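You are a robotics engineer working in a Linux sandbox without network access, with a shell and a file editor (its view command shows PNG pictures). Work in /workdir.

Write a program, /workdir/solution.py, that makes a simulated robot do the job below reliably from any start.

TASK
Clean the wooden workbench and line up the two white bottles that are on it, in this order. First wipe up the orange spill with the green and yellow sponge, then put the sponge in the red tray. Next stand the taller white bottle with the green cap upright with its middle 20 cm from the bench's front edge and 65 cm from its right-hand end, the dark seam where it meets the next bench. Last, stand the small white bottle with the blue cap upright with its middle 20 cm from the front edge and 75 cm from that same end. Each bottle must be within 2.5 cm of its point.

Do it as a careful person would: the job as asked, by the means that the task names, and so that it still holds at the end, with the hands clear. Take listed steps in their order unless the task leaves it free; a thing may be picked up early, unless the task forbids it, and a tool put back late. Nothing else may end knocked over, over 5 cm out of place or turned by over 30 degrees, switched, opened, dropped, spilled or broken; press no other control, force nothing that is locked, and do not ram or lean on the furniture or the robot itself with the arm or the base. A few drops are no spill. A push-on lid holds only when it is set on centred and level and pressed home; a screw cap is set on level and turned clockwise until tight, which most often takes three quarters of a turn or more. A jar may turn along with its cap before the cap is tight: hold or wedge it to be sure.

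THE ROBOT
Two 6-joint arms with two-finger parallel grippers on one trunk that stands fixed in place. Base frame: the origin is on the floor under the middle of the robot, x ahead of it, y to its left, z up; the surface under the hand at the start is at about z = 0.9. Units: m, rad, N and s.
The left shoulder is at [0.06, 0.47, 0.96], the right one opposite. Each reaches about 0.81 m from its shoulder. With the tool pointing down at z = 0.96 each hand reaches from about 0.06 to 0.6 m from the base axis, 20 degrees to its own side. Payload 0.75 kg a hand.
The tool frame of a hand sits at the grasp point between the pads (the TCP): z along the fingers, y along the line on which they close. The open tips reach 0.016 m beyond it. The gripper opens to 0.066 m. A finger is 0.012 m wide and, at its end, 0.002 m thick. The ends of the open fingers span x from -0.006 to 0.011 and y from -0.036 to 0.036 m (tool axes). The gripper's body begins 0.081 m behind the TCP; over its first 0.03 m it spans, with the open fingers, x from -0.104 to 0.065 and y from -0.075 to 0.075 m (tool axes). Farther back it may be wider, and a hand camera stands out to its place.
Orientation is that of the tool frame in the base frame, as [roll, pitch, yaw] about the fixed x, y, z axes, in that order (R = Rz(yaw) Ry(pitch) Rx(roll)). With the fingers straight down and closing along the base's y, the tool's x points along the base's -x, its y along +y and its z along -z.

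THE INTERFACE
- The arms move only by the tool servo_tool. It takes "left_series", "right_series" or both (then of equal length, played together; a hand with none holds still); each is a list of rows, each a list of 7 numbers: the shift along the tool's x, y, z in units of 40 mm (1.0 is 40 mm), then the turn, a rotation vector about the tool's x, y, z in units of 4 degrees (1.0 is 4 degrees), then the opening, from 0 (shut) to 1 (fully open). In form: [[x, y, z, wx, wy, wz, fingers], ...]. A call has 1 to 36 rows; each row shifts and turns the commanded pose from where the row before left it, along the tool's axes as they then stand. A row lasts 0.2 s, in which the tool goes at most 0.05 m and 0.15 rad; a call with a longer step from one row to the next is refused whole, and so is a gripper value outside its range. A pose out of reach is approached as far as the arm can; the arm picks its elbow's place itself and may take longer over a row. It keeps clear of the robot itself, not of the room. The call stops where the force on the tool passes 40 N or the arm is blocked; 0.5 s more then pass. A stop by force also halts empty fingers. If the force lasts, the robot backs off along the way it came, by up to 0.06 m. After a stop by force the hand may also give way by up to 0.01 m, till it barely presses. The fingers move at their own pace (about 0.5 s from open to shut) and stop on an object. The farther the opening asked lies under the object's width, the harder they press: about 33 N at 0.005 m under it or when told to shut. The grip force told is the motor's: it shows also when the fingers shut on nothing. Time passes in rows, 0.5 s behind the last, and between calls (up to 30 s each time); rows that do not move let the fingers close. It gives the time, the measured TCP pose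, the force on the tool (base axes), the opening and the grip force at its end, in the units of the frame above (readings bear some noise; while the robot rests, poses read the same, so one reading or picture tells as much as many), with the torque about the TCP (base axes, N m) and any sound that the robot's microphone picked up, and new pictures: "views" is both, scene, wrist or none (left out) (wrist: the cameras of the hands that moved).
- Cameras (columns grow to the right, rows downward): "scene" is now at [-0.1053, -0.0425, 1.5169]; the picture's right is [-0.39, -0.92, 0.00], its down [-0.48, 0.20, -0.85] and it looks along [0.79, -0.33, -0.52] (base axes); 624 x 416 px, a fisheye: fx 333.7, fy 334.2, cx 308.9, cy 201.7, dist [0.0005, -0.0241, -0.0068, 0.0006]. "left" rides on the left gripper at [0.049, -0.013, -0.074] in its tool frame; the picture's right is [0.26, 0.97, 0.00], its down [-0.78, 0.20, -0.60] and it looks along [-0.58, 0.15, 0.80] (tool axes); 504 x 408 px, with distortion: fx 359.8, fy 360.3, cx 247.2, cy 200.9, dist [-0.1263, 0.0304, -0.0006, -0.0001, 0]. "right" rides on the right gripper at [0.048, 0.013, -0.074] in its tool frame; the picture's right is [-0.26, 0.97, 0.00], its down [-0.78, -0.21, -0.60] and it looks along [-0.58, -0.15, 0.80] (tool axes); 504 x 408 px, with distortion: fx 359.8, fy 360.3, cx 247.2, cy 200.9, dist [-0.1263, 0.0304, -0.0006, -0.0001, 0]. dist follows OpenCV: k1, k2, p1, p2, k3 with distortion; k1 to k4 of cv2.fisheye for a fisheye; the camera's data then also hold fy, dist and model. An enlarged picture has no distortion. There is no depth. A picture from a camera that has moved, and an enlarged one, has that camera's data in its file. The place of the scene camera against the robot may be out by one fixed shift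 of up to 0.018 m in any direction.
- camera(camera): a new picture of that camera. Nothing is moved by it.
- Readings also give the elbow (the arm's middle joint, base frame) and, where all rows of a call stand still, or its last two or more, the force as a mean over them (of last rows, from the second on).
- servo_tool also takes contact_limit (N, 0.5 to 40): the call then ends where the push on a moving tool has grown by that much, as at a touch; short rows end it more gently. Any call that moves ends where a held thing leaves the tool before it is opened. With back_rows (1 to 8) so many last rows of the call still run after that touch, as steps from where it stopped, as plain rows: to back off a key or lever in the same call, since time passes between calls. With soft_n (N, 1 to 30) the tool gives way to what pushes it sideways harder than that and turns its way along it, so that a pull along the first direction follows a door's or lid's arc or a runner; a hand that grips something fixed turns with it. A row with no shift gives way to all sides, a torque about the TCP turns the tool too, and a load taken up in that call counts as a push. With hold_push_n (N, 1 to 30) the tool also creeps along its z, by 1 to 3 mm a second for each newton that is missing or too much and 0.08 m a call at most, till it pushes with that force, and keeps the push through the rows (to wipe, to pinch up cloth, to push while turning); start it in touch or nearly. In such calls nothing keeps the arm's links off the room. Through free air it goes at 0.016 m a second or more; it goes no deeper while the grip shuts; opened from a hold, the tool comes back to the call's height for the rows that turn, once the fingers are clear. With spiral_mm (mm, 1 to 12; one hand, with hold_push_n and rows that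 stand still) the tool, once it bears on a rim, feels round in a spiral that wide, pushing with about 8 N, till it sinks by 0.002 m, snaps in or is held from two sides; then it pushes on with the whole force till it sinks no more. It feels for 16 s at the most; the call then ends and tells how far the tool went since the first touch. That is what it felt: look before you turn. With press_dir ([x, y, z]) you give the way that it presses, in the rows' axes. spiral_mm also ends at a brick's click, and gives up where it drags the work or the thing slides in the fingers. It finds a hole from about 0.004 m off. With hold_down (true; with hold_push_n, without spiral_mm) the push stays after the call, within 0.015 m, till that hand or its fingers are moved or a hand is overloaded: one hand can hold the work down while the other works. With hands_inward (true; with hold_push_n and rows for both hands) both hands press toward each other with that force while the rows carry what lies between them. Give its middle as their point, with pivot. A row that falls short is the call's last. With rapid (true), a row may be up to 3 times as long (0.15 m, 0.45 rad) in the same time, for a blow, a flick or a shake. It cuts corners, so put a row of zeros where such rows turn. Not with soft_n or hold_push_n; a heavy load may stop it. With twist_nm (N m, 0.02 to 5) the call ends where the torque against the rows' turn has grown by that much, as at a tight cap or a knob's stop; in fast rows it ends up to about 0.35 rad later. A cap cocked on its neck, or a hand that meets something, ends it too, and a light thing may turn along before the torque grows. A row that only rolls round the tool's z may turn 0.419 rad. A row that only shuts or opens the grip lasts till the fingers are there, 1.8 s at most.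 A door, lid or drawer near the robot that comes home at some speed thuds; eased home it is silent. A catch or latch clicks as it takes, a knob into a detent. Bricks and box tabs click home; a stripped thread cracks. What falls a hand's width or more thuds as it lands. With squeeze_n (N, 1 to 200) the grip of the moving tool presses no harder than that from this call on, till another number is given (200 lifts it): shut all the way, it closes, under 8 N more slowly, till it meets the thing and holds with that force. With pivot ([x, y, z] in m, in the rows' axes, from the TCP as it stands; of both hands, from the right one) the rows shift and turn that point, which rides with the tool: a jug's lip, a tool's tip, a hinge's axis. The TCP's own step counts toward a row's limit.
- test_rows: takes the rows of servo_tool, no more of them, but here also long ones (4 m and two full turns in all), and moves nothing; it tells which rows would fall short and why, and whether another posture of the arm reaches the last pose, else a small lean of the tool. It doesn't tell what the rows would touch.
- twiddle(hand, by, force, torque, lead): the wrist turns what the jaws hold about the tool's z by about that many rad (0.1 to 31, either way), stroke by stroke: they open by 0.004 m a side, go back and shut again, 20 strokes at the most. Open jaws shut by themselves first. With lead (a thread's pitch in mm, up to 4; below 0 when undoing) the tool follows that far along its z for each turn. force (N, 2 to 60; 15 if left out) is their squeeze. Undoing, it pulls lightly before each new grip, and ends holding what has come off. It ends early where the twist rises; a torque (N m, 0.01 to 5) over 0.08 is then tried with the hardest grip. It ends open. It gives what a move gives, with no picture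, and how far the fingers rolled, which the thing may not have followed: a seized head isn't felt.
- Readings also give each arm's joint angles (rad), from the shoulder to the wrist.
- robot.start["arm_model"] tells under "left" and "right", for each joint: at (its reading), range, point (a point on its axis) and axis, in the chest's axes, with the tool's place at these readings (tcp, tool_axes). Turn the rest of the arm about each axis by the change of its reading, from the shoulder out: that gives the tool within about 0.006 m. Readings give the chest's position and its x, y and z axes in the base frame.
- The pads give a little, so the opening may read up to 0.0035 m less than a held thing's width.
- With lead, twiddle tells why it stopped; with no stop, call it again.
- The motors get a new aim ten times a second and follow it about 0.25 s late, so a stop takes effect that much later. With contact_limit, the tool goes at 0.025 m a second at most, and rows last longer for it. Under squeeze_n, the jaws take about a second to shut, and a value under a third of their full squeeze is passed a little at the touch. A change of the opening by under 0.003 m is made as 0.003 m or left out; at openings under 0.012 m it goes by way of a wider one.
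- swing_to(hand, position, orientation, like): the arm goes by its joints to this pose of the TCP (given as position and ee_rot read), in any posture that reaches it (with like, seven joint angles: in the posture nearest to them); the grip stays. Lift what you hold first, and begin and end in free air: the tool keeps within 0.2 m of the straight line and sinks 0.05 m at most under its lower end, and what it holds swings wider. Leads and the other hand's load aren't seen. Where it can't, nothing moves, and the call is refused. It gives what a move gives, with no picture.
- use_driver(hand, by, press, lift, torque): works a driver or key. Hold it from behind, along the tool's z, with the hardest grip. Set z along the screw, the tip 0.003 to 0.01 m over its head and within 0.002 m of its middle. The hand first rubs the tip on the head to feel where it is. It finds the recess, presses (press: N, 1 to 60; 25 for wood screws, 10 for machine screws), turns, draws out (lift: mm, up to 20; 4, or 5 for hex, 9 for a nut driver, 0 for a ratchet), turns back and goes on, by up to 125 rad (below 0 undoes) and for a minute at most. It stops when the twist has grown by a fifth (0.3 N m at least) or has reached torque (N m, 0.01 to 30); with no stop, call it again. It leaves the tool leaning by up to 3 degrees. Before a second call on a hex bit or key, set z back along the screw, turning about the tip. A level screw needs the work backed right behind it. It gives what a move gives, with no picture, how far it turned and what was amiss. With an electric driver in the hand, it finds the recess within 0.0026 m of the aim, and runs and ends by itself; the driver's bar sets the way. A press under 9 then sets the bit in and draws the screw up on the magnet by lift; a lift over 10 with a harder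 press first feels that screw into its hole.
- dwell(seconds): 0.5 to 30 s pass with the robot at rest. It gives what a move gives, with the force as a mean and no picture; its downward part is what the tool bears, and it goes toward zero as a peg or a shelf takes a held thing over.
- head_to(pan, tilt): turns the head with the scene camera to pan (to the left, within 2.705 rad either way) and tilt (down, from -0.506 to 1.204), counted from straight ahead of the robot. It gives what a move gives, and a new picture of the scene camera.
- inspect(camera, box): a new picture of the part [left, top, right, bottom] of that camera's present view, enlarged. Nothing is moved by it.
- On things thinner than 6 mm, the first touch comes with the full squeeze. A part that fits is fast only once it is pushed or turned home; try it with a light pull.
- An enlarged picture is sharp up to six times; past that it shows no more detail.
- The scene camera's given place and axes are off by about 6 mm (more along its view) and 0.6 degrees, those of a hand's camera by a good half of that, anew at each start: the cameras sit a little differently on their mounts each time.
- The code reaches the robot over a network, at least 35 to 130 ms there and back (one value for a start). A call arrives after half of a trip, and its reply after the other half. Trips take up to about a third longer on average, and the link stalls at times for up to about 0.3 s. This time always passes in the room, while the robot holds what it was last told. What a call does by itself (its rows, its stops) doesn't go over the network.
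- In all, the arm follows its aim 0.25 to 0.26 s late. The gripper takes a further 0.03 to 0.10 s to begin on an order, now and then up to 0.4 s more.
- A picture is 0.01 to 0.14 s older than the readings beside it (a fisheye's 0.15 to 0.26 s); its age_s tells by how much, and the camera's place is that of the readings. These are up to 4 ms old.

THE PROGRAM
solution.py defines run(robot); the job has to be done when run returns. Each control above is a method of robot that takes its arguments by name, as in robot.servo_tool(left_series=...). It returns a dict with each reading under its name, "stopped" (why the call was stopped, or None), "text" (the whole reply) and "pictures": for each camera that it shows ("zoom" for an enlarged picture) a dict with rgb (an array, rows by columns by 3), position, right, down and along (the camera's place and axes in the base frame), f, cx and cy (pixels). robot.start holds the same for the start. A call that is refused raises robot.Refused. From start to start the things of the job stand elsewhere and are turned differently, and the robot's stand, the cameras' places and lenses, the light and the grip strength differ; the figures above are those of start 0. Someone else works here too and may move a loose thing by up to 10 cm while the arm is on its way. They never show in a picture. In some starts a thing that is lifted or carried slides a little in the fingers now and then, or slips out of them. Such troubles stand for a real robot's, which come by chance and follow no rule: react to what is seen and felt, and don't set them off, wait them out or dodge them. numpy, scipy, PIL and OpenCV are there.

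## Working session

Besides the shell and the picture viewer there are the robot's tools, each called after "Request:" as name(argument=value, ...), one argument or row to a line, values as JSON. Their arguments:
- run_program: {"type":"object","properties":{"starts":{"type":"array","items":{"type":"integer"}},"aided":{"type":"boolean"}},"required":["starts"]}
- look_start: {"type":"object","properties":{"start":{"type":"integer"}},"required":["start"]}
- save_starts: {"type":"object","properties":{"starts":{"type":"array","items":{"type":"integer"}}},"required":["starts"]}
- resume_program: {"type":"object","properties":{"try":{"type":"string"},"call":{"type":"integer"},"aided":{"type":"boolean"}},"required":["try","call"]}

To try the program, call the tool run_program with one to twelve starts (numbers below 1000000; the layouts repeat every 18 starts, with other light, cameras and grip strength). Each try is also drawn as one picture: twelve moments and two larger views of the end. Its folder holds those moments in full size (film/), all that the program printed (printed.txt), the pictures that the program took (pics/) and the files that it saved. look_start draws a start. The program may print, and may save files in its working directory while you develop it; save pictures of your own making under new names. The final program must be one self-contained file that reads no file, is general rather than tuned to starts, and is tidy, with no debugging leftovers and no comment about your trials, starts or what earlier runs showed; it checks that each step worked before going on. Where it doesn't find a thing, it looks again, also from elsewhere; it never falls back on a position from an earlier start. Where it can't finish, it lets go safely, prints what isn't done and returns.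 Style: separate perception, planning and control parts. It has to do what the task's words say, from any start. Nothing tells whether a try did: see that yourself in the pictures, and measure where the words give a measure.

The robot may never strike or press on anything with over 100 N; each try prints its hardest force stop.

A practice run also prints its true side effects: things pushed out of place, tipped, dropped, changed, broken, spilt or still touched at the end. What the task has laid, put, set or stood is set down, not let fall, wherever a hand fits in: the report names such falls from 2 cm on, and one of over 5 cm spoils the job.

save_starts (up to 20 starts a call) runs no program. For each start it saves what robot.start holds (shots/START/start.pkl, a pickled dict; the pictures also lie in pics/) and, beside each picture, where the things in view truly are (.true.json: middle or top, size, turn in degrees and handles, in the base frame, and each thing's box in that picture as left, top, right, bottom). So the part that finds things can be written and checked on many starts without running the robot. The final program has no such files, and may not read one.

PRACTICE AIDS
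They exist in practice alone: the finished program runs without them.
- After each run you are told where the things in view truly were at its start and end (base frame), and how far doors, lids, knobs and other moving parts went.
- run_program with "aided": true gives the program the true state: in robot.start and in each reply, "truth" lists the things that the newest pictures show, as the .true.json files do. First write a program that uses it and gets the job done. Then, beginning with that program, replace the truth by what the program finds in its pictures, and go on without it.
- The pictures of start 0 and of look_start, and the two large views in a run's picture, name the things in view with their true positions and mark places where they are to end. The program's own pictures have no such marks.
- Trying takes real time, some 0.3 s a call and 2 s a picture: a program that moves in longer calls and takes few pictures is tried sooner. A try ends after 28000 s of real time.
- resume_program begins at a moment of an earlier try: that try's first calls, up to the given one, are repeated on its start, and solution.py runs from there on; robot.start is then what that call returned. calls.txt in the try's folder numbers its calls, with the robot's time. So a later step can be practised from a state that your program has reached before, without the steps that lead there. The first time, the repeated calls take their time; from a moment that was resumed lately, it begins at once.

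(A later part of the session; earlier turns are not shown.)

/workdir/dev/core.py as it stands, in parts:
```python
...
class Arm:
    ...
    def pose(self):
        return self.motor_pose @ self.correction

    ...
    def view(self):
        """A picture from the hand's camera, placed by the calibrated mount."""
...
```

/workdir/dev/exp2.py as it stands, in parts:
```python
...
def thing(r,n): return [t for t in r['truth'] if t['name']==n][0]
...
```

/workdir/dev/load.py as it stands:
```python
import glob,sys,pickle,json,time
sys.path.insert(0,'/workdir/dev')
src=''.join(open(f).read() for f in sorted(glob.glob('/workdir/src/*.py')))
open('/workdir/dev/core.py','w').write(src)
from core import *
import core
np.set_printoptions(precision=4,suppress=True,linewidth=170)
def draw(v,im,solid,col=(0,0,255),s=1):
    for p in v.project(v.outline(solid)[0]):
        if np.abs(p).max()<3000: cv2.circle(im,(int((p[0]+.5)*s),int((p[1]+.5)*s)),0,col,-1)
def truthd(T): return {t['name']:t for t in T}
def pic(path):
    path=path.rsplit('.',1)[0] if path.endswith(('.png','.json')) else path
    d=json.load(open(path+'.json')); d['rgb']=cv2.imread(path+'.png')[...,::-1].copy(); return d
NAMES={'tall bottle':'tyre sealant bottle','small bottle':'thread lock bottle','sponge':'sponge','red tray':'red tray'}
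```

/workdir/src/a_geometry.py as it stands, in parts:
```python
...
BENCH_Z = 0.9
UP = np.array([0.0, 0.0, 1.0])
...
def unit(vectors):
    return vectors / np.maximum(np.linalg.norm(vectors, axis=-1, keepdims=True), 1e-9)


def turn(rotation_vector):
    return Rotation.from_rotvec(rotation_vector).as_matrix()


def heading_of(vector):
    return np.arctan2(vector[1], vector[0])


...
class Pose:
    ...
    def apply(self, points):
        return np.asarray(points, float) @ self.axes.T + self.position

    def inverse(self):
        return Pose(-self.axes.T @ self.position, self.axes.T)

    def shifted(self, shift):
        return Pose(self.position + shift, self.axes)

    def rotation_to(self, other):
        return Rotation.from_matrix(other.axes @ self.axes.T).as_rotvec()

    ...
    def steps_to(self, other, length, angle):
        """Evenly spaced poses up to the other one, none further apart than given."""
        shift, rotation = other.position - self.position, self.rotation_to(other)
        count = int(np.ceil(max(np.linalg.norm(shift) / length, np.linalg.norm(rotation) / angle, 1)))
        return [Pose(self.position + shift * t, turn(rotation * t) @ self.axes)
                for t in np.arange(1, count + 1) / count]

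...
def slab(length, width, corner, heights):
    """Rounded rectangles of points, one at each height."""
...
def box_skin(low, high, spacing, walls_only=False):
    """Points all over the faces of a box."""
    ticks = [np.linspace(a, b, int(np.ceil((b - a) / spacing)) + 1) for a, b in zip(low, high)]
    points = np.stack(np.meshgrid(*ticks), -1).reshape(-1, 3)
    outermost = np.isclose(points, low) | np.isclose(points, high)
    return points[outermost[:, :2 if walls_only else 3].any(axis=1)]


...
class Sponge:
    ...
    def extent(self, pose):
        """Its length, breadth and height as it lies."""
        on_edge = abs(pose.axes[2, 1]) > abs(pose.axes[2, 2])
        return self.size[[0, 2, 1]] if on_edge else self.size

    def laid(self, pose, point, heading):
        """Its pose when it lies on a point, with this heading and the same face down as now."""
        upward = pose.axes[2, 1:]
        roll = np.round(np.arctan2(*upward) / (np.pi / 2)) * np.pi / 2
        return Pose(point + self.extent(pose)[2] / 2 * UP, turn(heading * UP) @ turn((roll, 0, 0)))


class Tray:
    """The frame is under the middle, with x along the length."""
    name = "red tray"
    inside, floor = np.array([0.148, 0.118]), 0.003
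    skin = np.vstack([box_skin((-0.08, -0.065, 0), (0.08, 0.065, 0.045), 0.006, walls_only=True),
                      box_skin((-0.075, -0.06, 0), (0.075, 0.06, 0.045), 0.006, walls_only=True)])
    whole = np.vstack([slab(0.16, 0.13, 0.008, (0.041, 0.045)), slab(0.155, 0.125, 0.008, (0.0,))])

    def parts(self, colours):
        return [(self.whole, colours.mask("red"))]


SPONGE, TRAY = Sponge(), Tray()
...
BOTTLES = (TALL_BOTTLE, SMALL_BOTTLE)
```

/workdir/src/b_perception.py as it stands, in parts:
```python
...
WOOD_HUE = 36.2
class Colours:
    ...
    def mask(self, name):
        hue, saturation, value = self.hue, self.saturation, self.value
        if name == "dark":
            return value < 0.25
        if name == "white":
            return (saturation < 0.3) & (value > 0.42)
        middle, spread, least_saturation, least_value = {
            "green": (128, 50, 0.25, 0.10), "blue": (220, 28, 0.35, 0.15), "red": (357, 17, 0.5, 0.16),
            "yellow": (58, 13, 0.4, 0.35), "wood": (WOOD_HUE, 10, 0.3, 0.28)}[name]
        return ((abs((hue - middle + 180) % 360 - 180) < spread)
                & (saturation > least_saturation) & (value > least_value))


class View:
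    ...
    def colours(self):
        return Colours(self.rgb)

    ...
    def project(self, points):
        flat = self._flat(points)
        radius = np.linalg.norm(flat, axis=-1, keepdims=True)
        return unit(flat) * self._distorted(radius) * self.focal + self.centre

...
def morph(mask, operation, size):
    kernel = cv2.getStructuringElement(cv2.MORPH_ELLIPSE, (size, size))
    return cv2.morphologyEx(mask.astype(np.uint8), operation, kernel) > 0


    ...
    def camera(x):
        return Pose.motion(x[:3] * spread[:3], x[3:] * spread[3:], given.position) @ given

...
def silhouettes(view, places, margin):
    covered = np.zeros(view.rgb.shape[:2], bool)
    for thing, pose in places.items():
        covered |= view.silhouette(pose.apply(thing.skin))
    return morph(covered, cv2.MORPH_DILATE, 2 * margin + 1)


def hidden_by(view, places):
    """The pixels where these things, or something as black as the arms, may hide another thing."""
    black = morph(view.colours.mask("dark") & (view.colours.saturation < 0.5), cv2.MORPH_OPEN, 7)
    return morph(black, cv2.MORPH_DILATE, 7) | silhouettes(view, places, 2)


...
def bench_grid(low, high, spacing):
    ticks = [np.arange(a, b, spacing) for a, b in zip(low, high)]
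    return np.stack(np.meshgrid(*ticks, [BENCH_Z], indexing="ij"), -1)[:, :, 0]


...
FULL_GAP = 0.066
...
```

View /workdir/dev/v.png

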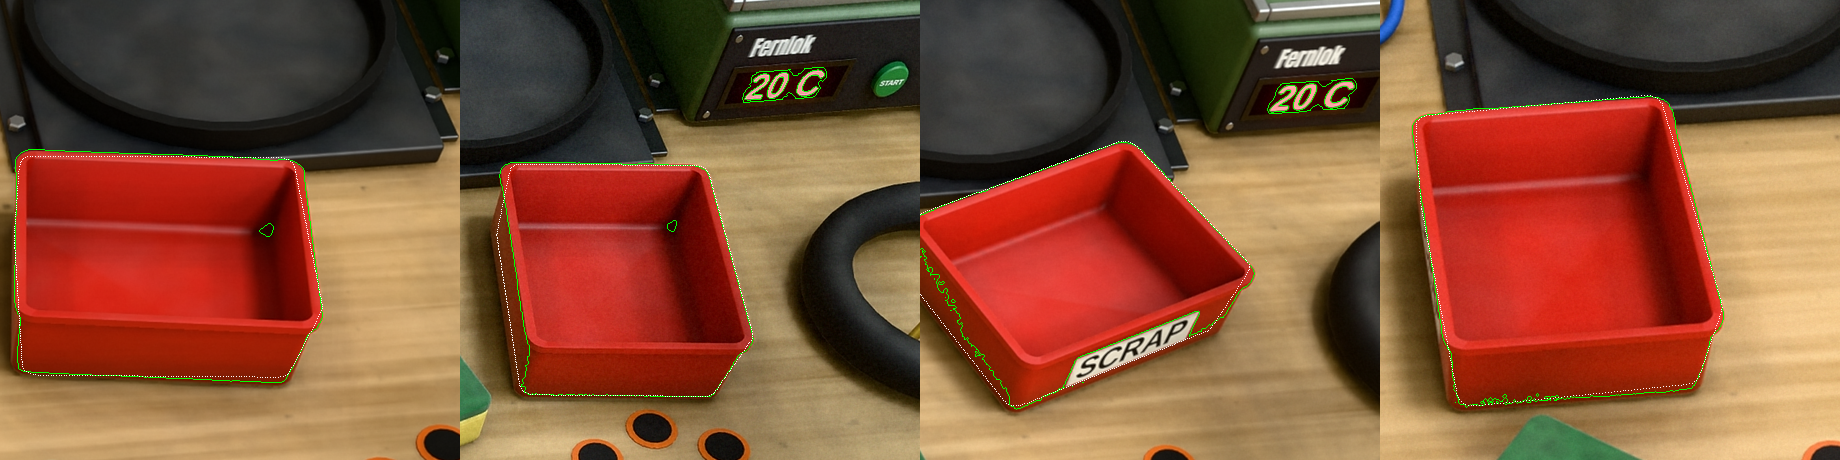

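```bash
cd /workdir && python3 - <<'EOF'
g=open('src/a_geometry.py').read()
g=g.replace('''    inside, floor = np.array([0.148, 0.118]), 0.003
    skin = np.vstack([box_skin((-0.08, -0.065, 0), (0.08, 0.065, 0.045), 0.006, walls_only=True),
                      box_skin((-0.075, -0.06, 0), (0.075, 0.06, 0.045), 0.006, walls_only=True)])
    whole = np.vstack([slab(0.16, 0.13, 0.008, (0.041, 0.045)), slab(0.155, 0.125, 0.008, (0.0,))])
''','''    inside, floor = np.array([0.154, 0.124]), 0.003
    skin = np.vstack([box_skin((-0.082, -0.067, 0), (0.082, 0.067, 0.045), 0.006, walls_only=True),
                      box_skin((-0.077, -0.062, 0), (0.077, 0.062, 0.045), 0.006, walls_only=True)])
    whole = np.vstack([slab(0.165, 0.135, 0.008, (0.041, 0.045)), slab(0.158, 0.128, 0.008, (0.0,))])
''')
open('src/a_geometry.py','w').write(g)
p=open('src/b_perception.py').read()
p=p.replace('''"red": (357, 17, 0.5, 0.16),
            "yellow": (58, 13, 0.4, 0.35), "wood": (WOOD_HUE, 10, 0.3, 0.28)}[name]''','''"red": (0, 20, 0.55, 0.12),
            "yellow": (57, 14.5, 0.45, 0.3), "wood": (35, 7.5, 0.3, 0.28)}[name]''')
p=p.replace('''def hidden_by(view, places):
    """The pixels where these things, or something as black as the arms, may hide another thing."""
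    black = morph(view.colours.mask("dark") & (view.colours.saturation < 0.5), cv2.MORPH_OPEN, 7)
    return morph(black, cv2.MORPH_DILATE, 7) | silhouettes(view, places, 2)
''','''def arm_mask(view, balls):
    """The black pixels near the balls (x, y, z, radius) that stand for the arms."""
    near = np.zeros(view.rgb.shape[:2], np.uint8)
    depths = (balls[:, :3] - view.camera.position) @ view.camera.axes[:, 2]
    for pixel, radius, depth in zip(view.project(balls[:, :3]), balls[:, 3], depths):
        if depth > 0.15:
            cv2.circle(near, (int(pixel[0]), int(pixel[1])), int((radius + 0.02) * view.focal[0] / depth), 1, -1)
    return morph(view.colours.mask("dark") & (near > 0), cv2.MORPH_DILATE, 7)
''')
open('src/b_perception.py','w').write(p)
EOF
cat > src/c_planning.py <<'EOF'


# ======================================================================================
# Planning: what the arms reach, what they keep clear of, and which way they go
# ======================================================================================

STANDOFF, LIFT = 0.08, 0.02
SPONGE_GRIP_DEPTH, SPONGE_GAP = 0.005, 0.04
HEADINGS = np.radians(np.arange(-180, 180, 12))


def tool_pose(position, heading, tilt):
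    """A hand whose fingers point down and are then swung toward the heading by the tilt."""
    axes = turn(heading * UP) @ turn((0, -tilt, 0)) @ np.diag([-1.0, 1.0, -1.0])
    return Pose(np.asarray(position, float), axes)


def backed(hand, distance):
    return hand.shifted(-distance * hand.axes[:, 2])


def stacked(poses):
    return np.array([pose.position for pose in poses]), np.array([pose.axes for pose in poses])


def dot(a, b):
    return (a * b).sum(axis=-1)


@dataclass(frozen=True, eq=False)
class Scene:
    """The bench's front right corner, the poses of the job's things, and points on other clutter."""
    corner: Pose
    places: dict
    clutter: np.ndarray

    def having(self, thing, pose):
        return replace(self, places={**self.places, thing: pose})


@dataclass(frozen=True, eq=False)
class Load:
    """A held thing with its pose in the tool frame."""
    thing: object
    hold: Pose

    def hand_at(self, pose):
        return pose @ self.hold.inverse()


class ArmShape:
    """An arm's reach and the room that it takes."""

    def __init__(self, start, side):
        model = start["arm_model"][side]
        shoulder, elbow, wrist = (np.array(model["point"][joint]) for joint in (1, 3, 5))
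        self.side = side
        self.shoulder = shoulder + start["chest position"]
        self.upper, self.fore, self.hand = np.linalg.norm([elbow - shoulder, wrist - elbow, model["tcp"] - wrist], axis=1)
        sign = 1 if side == "left" else -1
        self.park = tool_pose((0.27, sign * 0.485 - 0.035, 1.15), 0, 0)
        fingers = [(0.004, s * (FULL_GAP / 2 + y), z, r) for s in (-1, 1) for y, z, r in (
            (-0.003, 0.011, 0.006), (-0.001, 0, 0.009), (0.002, -0.015, 0.012), (0.005, -0.035, 0.016),
            (0.012, -0.06, 0.02))]
        rail = [(0, y, -0.1, 0.026) for y in (-0.054, -0.018, 0.018, 0.054)]
        mounts = [(0.049, -sign * 0.013, -0.08, 0.02), (-0.045, 0, -0.1, 0.03), (-0.085, 0, -0.09, 0.032)]
        self.hand_balls = np.array(fingers + rail + mounts + [(0, 0, z, 0.04) for z in (-0.13, -0.165, -0.2)])

    def _elbows_and_wrists(self, positions, axes):
        wrists = positions - self.hand * axes[:, :, 2]
        spans = np.linalg.norm(wrists - self.shoulder, axis=1, keepdims=True)
        outward = (wrists - self.shoulder) / spans
        along = np.minimum((self.upper**2 - self.fore**2 + spans**2) / (2 * spans), self.upper)
        upward = unit(UP - outward * outward[:, 2:])
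        return self.shoulder + along * outward + np.sqrt((self.upper**2 - along**2).clip(0)) * upward, wrists

    def ease(self, poses):
        """How freely the arm reaches each pose: 1 is with ease, below 0 is not at all."""
        positions, axes = stacked(poses)
        elbows, wrists = self._elbows_and_wrists(positions, axes)
        forearm, fingers, closing = unit(wrists - elbows), axes[:, :, 2], axes[:, :, 1]
        elbow_axis, wrist_axis = unit(np.cross(UP, wrists - self.shoulder)), unit(np.cross(forearm, fingers))
        span = np.linalg.norm(wrists - self.shoulder, axis=1)
        bend, swivel, roll = (np.arccos(dot(a, b).clip(-1, 1))
                              for a, b in ((forearm, fingers), (elbow_axis, wrist_axis), (wrist_axis, closing)))
        return np.min([(self.upper + self.fore - 0.01 - span) / 0.03, (span - 0.2) / 0.05, (bend - 0.25) / 0.2,
                       (2.1 - bend) / 0.2, (1.9 - swivel) / 0.6, (2.9 - roll) / 0.3], axis=0).clip(max=1)

    def balls(self, poses):
        """For each pose, balls (x, y, z, radius) that fill the hand and the forearm."""
        positions, axes = stacked(poses)
        elbows, wrists = self._elbows_and_wrists(positions, axes)
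        hand = positions[:, None] + self.hand_balls[:, :3] @ axes.transpose(0, 2, 1)
        forearm = wrists[:, None] + np.linspace(0.15, 1, 6)[:, None] * (elbows - wrists)[:, None]
        radii = np.tile(np.append(self.hand_balls[:, 3], [0.035] * 6), (len(poses), 1))
        return np.dstack([np.hstack([hand, forearm]), radii])


class Room:
    """Judges hand poses and ways among everything in the scene but the thing that is being handled."""

    def __init__(self, scene, handled=None):
        skins = [pose.apply(thing.skin) for thing, pose in scene.places.items() if thing is not handled]
        self.obstacles = cKDTree(np.vstack(skins + [scene.clutter]))

    def clearance(self, points):
        return self.obstacles.query(points, distance_upper_bound=0.08)[0]

    def merit(self, shape, poses, load=None):
        """For each pose the lesser of its ease and its clearance: 1 is good, below 0 is impossible."""
        merit = shape.ease(poses)
        reached = np.flatnonzero(merit > -0.5)
        if len(reached):
            poses = [poses[i] for i in reached]
            balls = shape.balls(poses)
            clearance = (self.clearance(balls[..., :3]) - balls[..., 3]).min(axis=1)
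            over_bench = (balls[..., 2] - balls[..., 3] - BENCH_Z)[:, balls[0, :, 3] > 0.015].min(axis=1)
            if load:
                skin = load.hold.apply(load.thing.skin[::3])
                carried = self.clearance(np.array([pose.apply(skin) for pose in poses]))
                clearance = np.minimum(clearance, carried.min(axis=1))
            merit[reached] = np.min([merit[reached], (clearance - 0.005) / 0.03, over_bench / 0.015], axis=0)
        return merit

    def stop_merit(self, shape, hands, load):
        """How well the hand can stand at each pose, come and go along its fingers, and lift its load."""
        merit = self.merit(shape, hands, load)
        for index in np.flatnonzero(merit > 0):
            hand = hands[index]
            passing = [backed(hand, STANDOFF * share) for share in (0.33, 0.67, 1)] + [hand.shifted(LIFT * UP)]
            merit[index] = min(merit[index], self.merit(shape, passing).min())
        return merit

    def route(self, shape, start, end, load=None):
        """Waypoints that lead from start to end, as low and as direct as is safe; or None."""
        rotation = start.rotation_to(end)
        rotations = [rotation] + [rotation - 2 * np.pi * unit(rotation)] * int(np.linalg.norm(rotation) > 2)
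        sideways = unit(np.cross(UP, end.position - start.position))
        detours = sorted(product((0, 0.025, 0.05, 0.09, 0.14), (0, 0.05, -0.05, 0.1, -0.1, 0.16, -0.16)),
                         key=lambda detour: 4 * detour[0] + 1.5 * abs(detour[1]))
        best_score, best = -np.inf, None
        for (rise, sidestep), rotation in product(detours, rotations):
            cost = 4 * rise + 1.5 * abs(sidestep)
            if 2 - cost < best_score:
                break
            top = min(start.position[2], end.position[2]) + rise
            first, last = (pose.shifted(max(top - pose.position[2], 0) * UP) for pose in (start, end))
            middle = Pose((first.position + last.position) / 2 + sidestep * sideways, turn(rotation / 2) @ start.axes)
            waypoints = [first, middle, last, end]
            poses = [pose for a, b in zip([start] + waypoints, waypoints) for pose in a.steps_to(b, 0.015, 0.15)]
            merit = self.merit(shape, poses, load)
            score = merit.min() + merit.mean() - cost
            if merit.min() >= min(merit[0], 0) - 0.05 and score > best_score and self._load_stays_up(poses, load):
                best_score, best = score, waypoints
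        return best

    @staticmethod
    def _load_stays_up(poses, load):
        if load is None:
            return True
        lowest = [(pose @ load.hold).apply(load.thing.skin)[:, 2].min() for pose in poses]
        return min(lowest) > min(lowest[0], lowest[-1], BENCH_Z + 0.012) - 0.003


def grasps(thing, pose):
    """Hand poses that take the thing as it stands or lies, each with how much it is liked."""
    if thing is SPONGE:
        point = pose.position + (SPONGE.extent(pose)[2] / 2 - SPONGE_GRIP_DEPTH) * UP
        headings = heading_of(pose.axes[:, 0]) + np.array([0, np.pi])
        tilts, liked = (-20, 0, 12, 20, 25, 30, 38), 25
    elif pose.lean < 0.5:
        point, headings, tilts, liked = pose.apply(thing.grip_height * UP), HEADINGS, (15, 25, 35, 45, 52, 58), 45
    else:
        point = pose.apply(thing.grip_height * UP) + 0.003 * UP
        headings = heading_of(pose.axes[:, 2]) + np.array([0, np.pi])
        tilts, liked = (-45, -35, 0, 20, 35, 45), 35
    return [(tool_pose(point, heading, np.radians(tilt)), -abs(tilt - liked) / 60)
            for heading in headings for tilt in tilts]


def rests_on(thing, pose, point, headings=HEADINGS):
    """The poses in which a thing may be left on a point: a bottle upright, the sponge as it lies now."""
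    if thing is SPONGE:
        return [SPONGE.laid(pose, point, heading) for heading in headings]
    return [Pose.level(point, heading) for heading in headings]


def rests_in_tray(sponge, tray):
    headings = heading_of(tray.axes[:, 0]) + np.radians([q + a for q in range(0, 360, 90) for a in (-12, 0, 12)])
    return [rest for x, y in ((0, 0), (0.012, 0), (-0.012, 0), (0, 0.012), (0, -0.012))
            for rest in rests_on(SPONGE, sponge, tray.apply((x, y, TRAY.floor)), headings)]


def plain_posture(shape, hand):
    """From 0 down: the less the fingers point away from the shoulder, the lower."""
    outward = unit((hand.position - shape.shoulder) * (1, 1, 0))
    return 0.15 * (dot(np.cross(UP, outward), hand.axes[:, 1]) - 1)


def plan_set_down(room, shape, load, rests):
    """The hand poses that leave the load in one of the rests, with their scores, best first."""
    hands = [load.hand_at(rest) for rest in rests]
    scored = [(merit + plain_posture(shape, hand), hand)
              for merit, hand in zip(room.stop_merit(shape, hands, load), hands) if merit > 0]
    return sorted(scored, key=lambda entry: -entry[0])


def plan_carry(room, shape, start, load, rests):
    """The hand pose that leaves the load in a rest, and the way to just above it; or None."""
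    for _, hand in plan_set_down(room, shape, load, rests)[:4]:
        way = room.route(shape, start, hand.shifted(hover_height(room, hand, load) * UP), load)
        if way:
            return hand, way
    return None


def hover_height(room, hand, load):
    """How high above its rest a load is brought: over the rim if walls stand close round it."""
    walled = load.thing is SPONGE and room.clearance((hand @ load.hold).apply(SPONGE.skin)).min() < 0.035
    return 0.06 if walled else LIFT


def plan_picks(room, shapes, thing, pose):
    """The possible ways to take a thing as (score, arm shape, hand pose, load), best first."""
    hands, likings = zip(*grasps(thing, pose))
    picks = [(merit + liking + plain_posture(shape, hand), shape, hand, Load(thing, hand.inverse() @ pose))
             for shape in shapes
             for merit, liking, hand in zip(room.stop_merit(shape, hands, None), likings, hands) if merit > 0]
    return sorted(picks, key=lambda pick: -pick[0])


def plan_transfer(scene, shapes, thing, rests):
    """The best pick from which one arm can bring a thing to one of the rests, or None."""
    room, options = Room(scene, thing), []
    for score, shape, hand, load in plan_picks(room, shapes, thing, scene.places[thing]):
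        if options and score + 1 < max(option[0] for option in options) - 0.1:
            break
        set_downs = plan_set_down(room, shape, load, rests)
        if set_downs:
            options.append((score + set_downs[0][0], shape, hand, load))
    for _, shape, hand, load in sorted(options, key=lambda option: -option[0])[:5]:
        if plan_carry(room, shape, hand.shifted(LIFT * UP), load, rests):
            return shape, hand, load
    return None


def plan_strokes(room, shape, load, sponge, spill):
    """Hand poses that rub the sponge to and fro over the spill's points, with a score; or None."""
    middle, size = (spill.min(axis=0) + spill.max(axis=0)) / 2, SPONGE.extent(sponge)[:2]
    pattern = np.array([(-1, -1), (-1, 1), (0, 1), (0, -1), (1, -1), (1, 1),
                        (-1, 1), (-1, 0), (1, 0), (1, -1), (-1, -1), (0, 0)])
    best = None
    for rest in rests_on(SPONGE, sponge, middle):
        level = turn(heading_of(rest.axes[:, 0]) * UP)[:, :2]
        spots = (spill - middle) @ level
        sweep = np.maximum(abs(spots).max(axis=0) + 0.025 - size / 2, 0.022)
        centre = load.hand_at(rest)
        if shape.ease([centre])[0] < 0:
            continue
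        offsets, merits = [], []
        for corner in pattern * sweep:
            shares = np.linspace(1, 0, 6)
            merit = room.merit(shape, [centre.shifted(level @ corner * share) for share in shares], load)
            if merit.max() > 0.15:
                offsets.append(corner * shares[np.argmax(merit > 0.15)])
                merits.append(merit[np.argmax(merit > 0.15)])
        if len(offsets) < 4:
            continue
        overhang = (size / 2 - abs(spots[:, None] - np.array(offsets))).min(axis=2).max(axis=1)
        score = 4 * np.mean((overhang / 0.015).clip(0, 1)) + np.mean(merits) + plain_posture(shape, centre) - 4
        if (overhang > 0).mean() > 0.7 and (best is None or score > best[0]):
            best = (score, [centre.shifted(level @ offset) for offset in offsets])
    return best


def plan_wiping_pick(scene, shapes, spill):
    """The best pick of the sponge for wiping, preferring one that also takes it on into the tray; or None."""
    room, sponge, options = Room(scene, SPONGE), scene.places[SPONGE], []
    for score, shape, hand, load in plan_picks(room, shapes, SPONGE, sponge)[:12]:
        strokes = plan_strokes(room, shape, load, sponge, spill)
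        if strokes:
            set_downs = plan_set_down(room, shape, load, rests_in_tray(sponge, scene.places[TRAY]))
            options.append((score + strokes[0] + (1.5 + set_downs[0][0] if set_downs else 0), shape, hand, load))
    return max(options, key=lambda option: option[0])[1:] if options else None
EOF
cat > dev/t9.py <<'EOF'
from load import *
def scene_of(s):
    st=pickle.load(open(f'shots/{s}/start.pkl','rb')); T={}
    for f in glob.glob(f'shots/{s}/pics/*.true.json'): T.update(truthd(json.load(open(f))['things']))
    top=T['tyre bench top']['top']; corner=Pose.level((top[0]-0.148,top[1]-0.75,0.9))
    P={b:Pose.level((*T[NAMES[b.name]]['centre'][:2],0.9)) for b in BOTTLES}
    P[TRAY]=Pose.level((*T['red tray']['centre'][:2],0.9),np.radians(T['red tray']['yaw']))
    c=np.array(T['sponge']['corners'])[:,:2]; e=max([c[1]-c[0],c[2]-c[1]],key=np.linalg.norm)
    P[SPONGE]=Pose.level(T['sponge']['centre'],heading_of(e))
    g=bench_grid((-0.035,-0.045),(0.035,0.045),0.004).reshape(-1,3); g=g[(g[:,0]/0.035)**2+(g[:,1]/0.045)**2<1]
    return st,Scene(corner,P,np.zeros((0,3))),g+[*corner.apply((0.183,0.702,0))[:2],0]
def desc(shape,h):
    z=h.axes[:,2]; return f"{shape.side[0]} az{np.degrees(heading_of(np.cross(h.axes[:,1],UP))):.0f}({np.degrees(heading_of(h.position-shape.shoulder)):.0f}) t{np.degrees(np.arccos(-z[2])):.0f}"
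if __name__=='__main__':
  for s in range(18):
    try: st,scene,spill=scene_of(s)
    except KeyError as e: print(s,'missing',e); continue
    shapes=[ArmShape(st,side) for side in ('left','right')]; t=time.time(); out=[]
    sh,h,load=plan_wiping_pick(scene,shapes,spill); room=Room(scene,SPONGE); sc,strokes=plan_strokes(room,sh,load,scene.places[SPONGE],spill)
    c=plan_carry(room,sh,strokes[-1].shifted(LIFT*UP),load,rests_in_tray(scene.places[SPONGE],scene.places[TRAY]))
    out.append(f"{desc(sh,h)} m{room.stop_merit(sh,[h],None)[0]:.1f} wipe {sc:.1f} {desc(sh,strokes[0])} tray "+(f"{desc(sh,c[0])} m{room.stop_merit(sh,[c[0]],load)[0]:.2f}" if c else 'NONE'))
    scene=scene.having(SPONGE,scene.places[TRAY].shifted(0.019*UP))
    for b,dy in zip(BOTTLES,(0.65,0.75)):
        goal=scene.corner.apply((0.2,dy,0)); rests=rests_on(b,None,goal); r=plan_transfer(scene,shapes,b,rests)
        if r is None: out.append('NONE'); continue
        sh,h,load=r; room=Room(scene,b); c=plan_carry(room,sh,h.shifted(LIFT*UP),load,rests)
        out.append(f"{desc(sh,h)} m{room.stop_merit(sh,[h],None)[0]:.1f} > {desc(sh,c[0])} m{room.stop_merit(sh,[c[0]],load)[0]:.1f} up{c[1][1].position[2]-h.position[2]:.2f}")
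        scene=scene.having(b,Pose.level(goal))
    print(s,' | '.join(out),f'{time.time()-t:.1f}s')
EOF
python3 dev/t9.py
```

```text
0 r az68(47) t25 m1.0 wipe 0.8 r az48(42) t25 tray r az-9(24) t25 m0.32 | r az36(52) t45 m1.0 > r az60(40) t45 m0.7 up0.02 | l az-36(-57) t45 m1.0 > l az-48(-51) t45 m1.0 up0.02 5.6s
1 r az82(68) t30 m1.0 wipe 0.8 r az60(55) t30 tray r az-0(35) t30 m0.29 | l az-84(-29) t45 m1.0 > l az-36(-51) t45 m1.0 up0.04 | l az0(-36) t45 m1.0 > l az-72(-44) t45 m1.0 up0.11 4.2s
2 r az96(44) t20 m0.8 wipe 0.8 r az60(58) t20 tray r az-16(24) t20 m0.32 | l az-72(-38) t45 m1.0 > l az-60(-54) t45 m1.0 up0.02 | l az-24(-47) t45 m1.0 > l az-72(-48) t45 m1.0 up0.07 2.8s
3 r az26(56) t25 m1.0 wipe 1.0 r az48(49) t25 tray r az-4(18) t25 m0.32 | l az-132(-37) t45 m0.7 > l az-60(-57) t45 m1.0 up0.02 | l az-72(-43) t45 m1.0 > l az-72(-51) t45 m1.0 up0.02 4.1s
4 r az94(44) t20 m0.9 wipe 1.0 r az48(55) t20 tray r az-0(18) t20 m0.27 | l az-132(-43) t45 m0.6 > l az-60(-57) t45 m1.0 up0.02 | l az-72(-49) t45 m1.0 > l az-72(-51) t45 m1.0 up0.02 5.0s
5 r az19(37) t25 m0.3 wipe 1.0 r az48(45) t25 tray r az-7(15) t25 m0.24 | l az-60(-39) t52 m1.0 > l az-60(-53) t52 m1.0 up0.02 | l az-84(-55) t45 m1.0 > l az-36(-48) t45 m1.0 up0.07 2.0s
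6 r az94(54) t25 m1.0 wipe 1.0 r az60(51) t25 tray r az81(30) t25 m0.32 | l az-60(-40) t52 m1.0 > l az-60(-53) t52 m1.0 up0.02 | l az-84(-56) t45 m1.0 > l az-36(-48) t45 m1.0 up0.07 2.1s
7 r az104(52) t25 m1.0 wipe 1.0 r az72(56) t25 tray r az20(18) t25 m0.32 | r az60(57) t45 m1.0 > r az24(47) t45 m1.0 up0.02 | l az-84(-56) t45 m1.0 > l az-72(-51) t45 m1.0 up0.02 3.0s
8 r az52(52) t30 m1.0 wipe 0.8 r az48(49) t30 tray r az90(38) t30 m0.29 | l az-108(-35) t45 m0.8 > l az-72(-51) t45 m0.8 up0.02 | l az-12(-40) t45 m1.0 > l az-24(-44) t45 m1.0 up0.02 1.4s
9 r az100(43) t25 m1.0 wipe 1.0 r az48(51) t25 tray r az1(14) t25 m0.32 | l az-12(-35) t45 m0.3 > l az-48(-53) t45 m0.8 up0.02 | l az-60(-37) t45 m1.0 > l az-36(-48) t45 m1.0 up0.05 2.5s
10 r az82(43) t20 m0.9 wipe 1.0 r az48(49) t20 tray r az-13(18) t20 m0.27 | l az-60(-42) t45 m1.0 > l az-60(-57) t45 m1.0 up0.02 | l az-36(-57) t45 m1.0 > l az-72(-51) t45 m1.0 up0.07 2.7s
11 r az37(53) t25 m1.0 wipe 1.0 r az60(49) t25 tray r az-17(29) t25 m0.32 | l az-72(-44) t45 m1.0 > l az-60(-57) t45 m1.0 up0.02 | l az-84(-54) t45 m1.0 > l az-72(-51) t45 m1.0 up0.02 2.7s
12 r az34(56) t25 m1.0 wipe 1.0 r az48(45) t25 tray r az-4(24) t25 m0.32 | r az48(54) t45 m1.0 > r az24(43) t45 m1.0 up0.02 | l az-36(-58) t45 m1.0 > l az-72(-54) t45 m1.0 up0.07 4.2s
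13 r az41(59) t25 m1.0 wipe 1.0 r az48(49) t25 tray r az-19(21) t25 m0.32 | l az-12(-35) t45 m1.0 > l az-60(-57) t45 m1.0 up0.02 | l az-24(-52) t45 m1.0 > l az-72(-51) t45 m1.0 up0.07 3.2s
14 r az145(58) t25 m1.0 wipe 1.0 r az48(55) t25 tray r az19(20) t25 m0.24 | l az-60(-42) t45 m1.0 > l az-60(-57) t45 m1.0 up0.02 | l az-84(-57) t45 m1.0 > l az-72(-51) t45 m1.0 up0.02 2.7s
15 r az8(42) t25 m1.0 wipe 0.9 r az60(49) t25 tray r az-5(31) t25 m0.32 | l az-108(-40) t45 m0.9 > l az-72(-57) t45 m1.0 up0.02 | l az-72(-45) t45 m1.0 > l az-72(-51) t45 m1.0 up0.02 3.1s
16 r az-32(44) t25 m1.0 wipe 0.8 r az48(45) t25 tray r az1(21) t25 m0.32 | r az96(52) t45 m0.9 > r az24(43) t45 m1.0 up0.02 | l az-72(-52) t45 m1.0 > l az-72(-54) t45 m1.0 up0.02 4.8s
17 r az90(32) t25 m0.6 wipe 1.0 r az60(48) t25 tray r az11(20) t25 m0.32 | r az48(52) t45 m1.0 > r az24(40) t45 m1.0 up0.02 | l az-36(-59) t45 m1.0 > l az-48(-51) t45 m1.0 up0.02 3.6s
```

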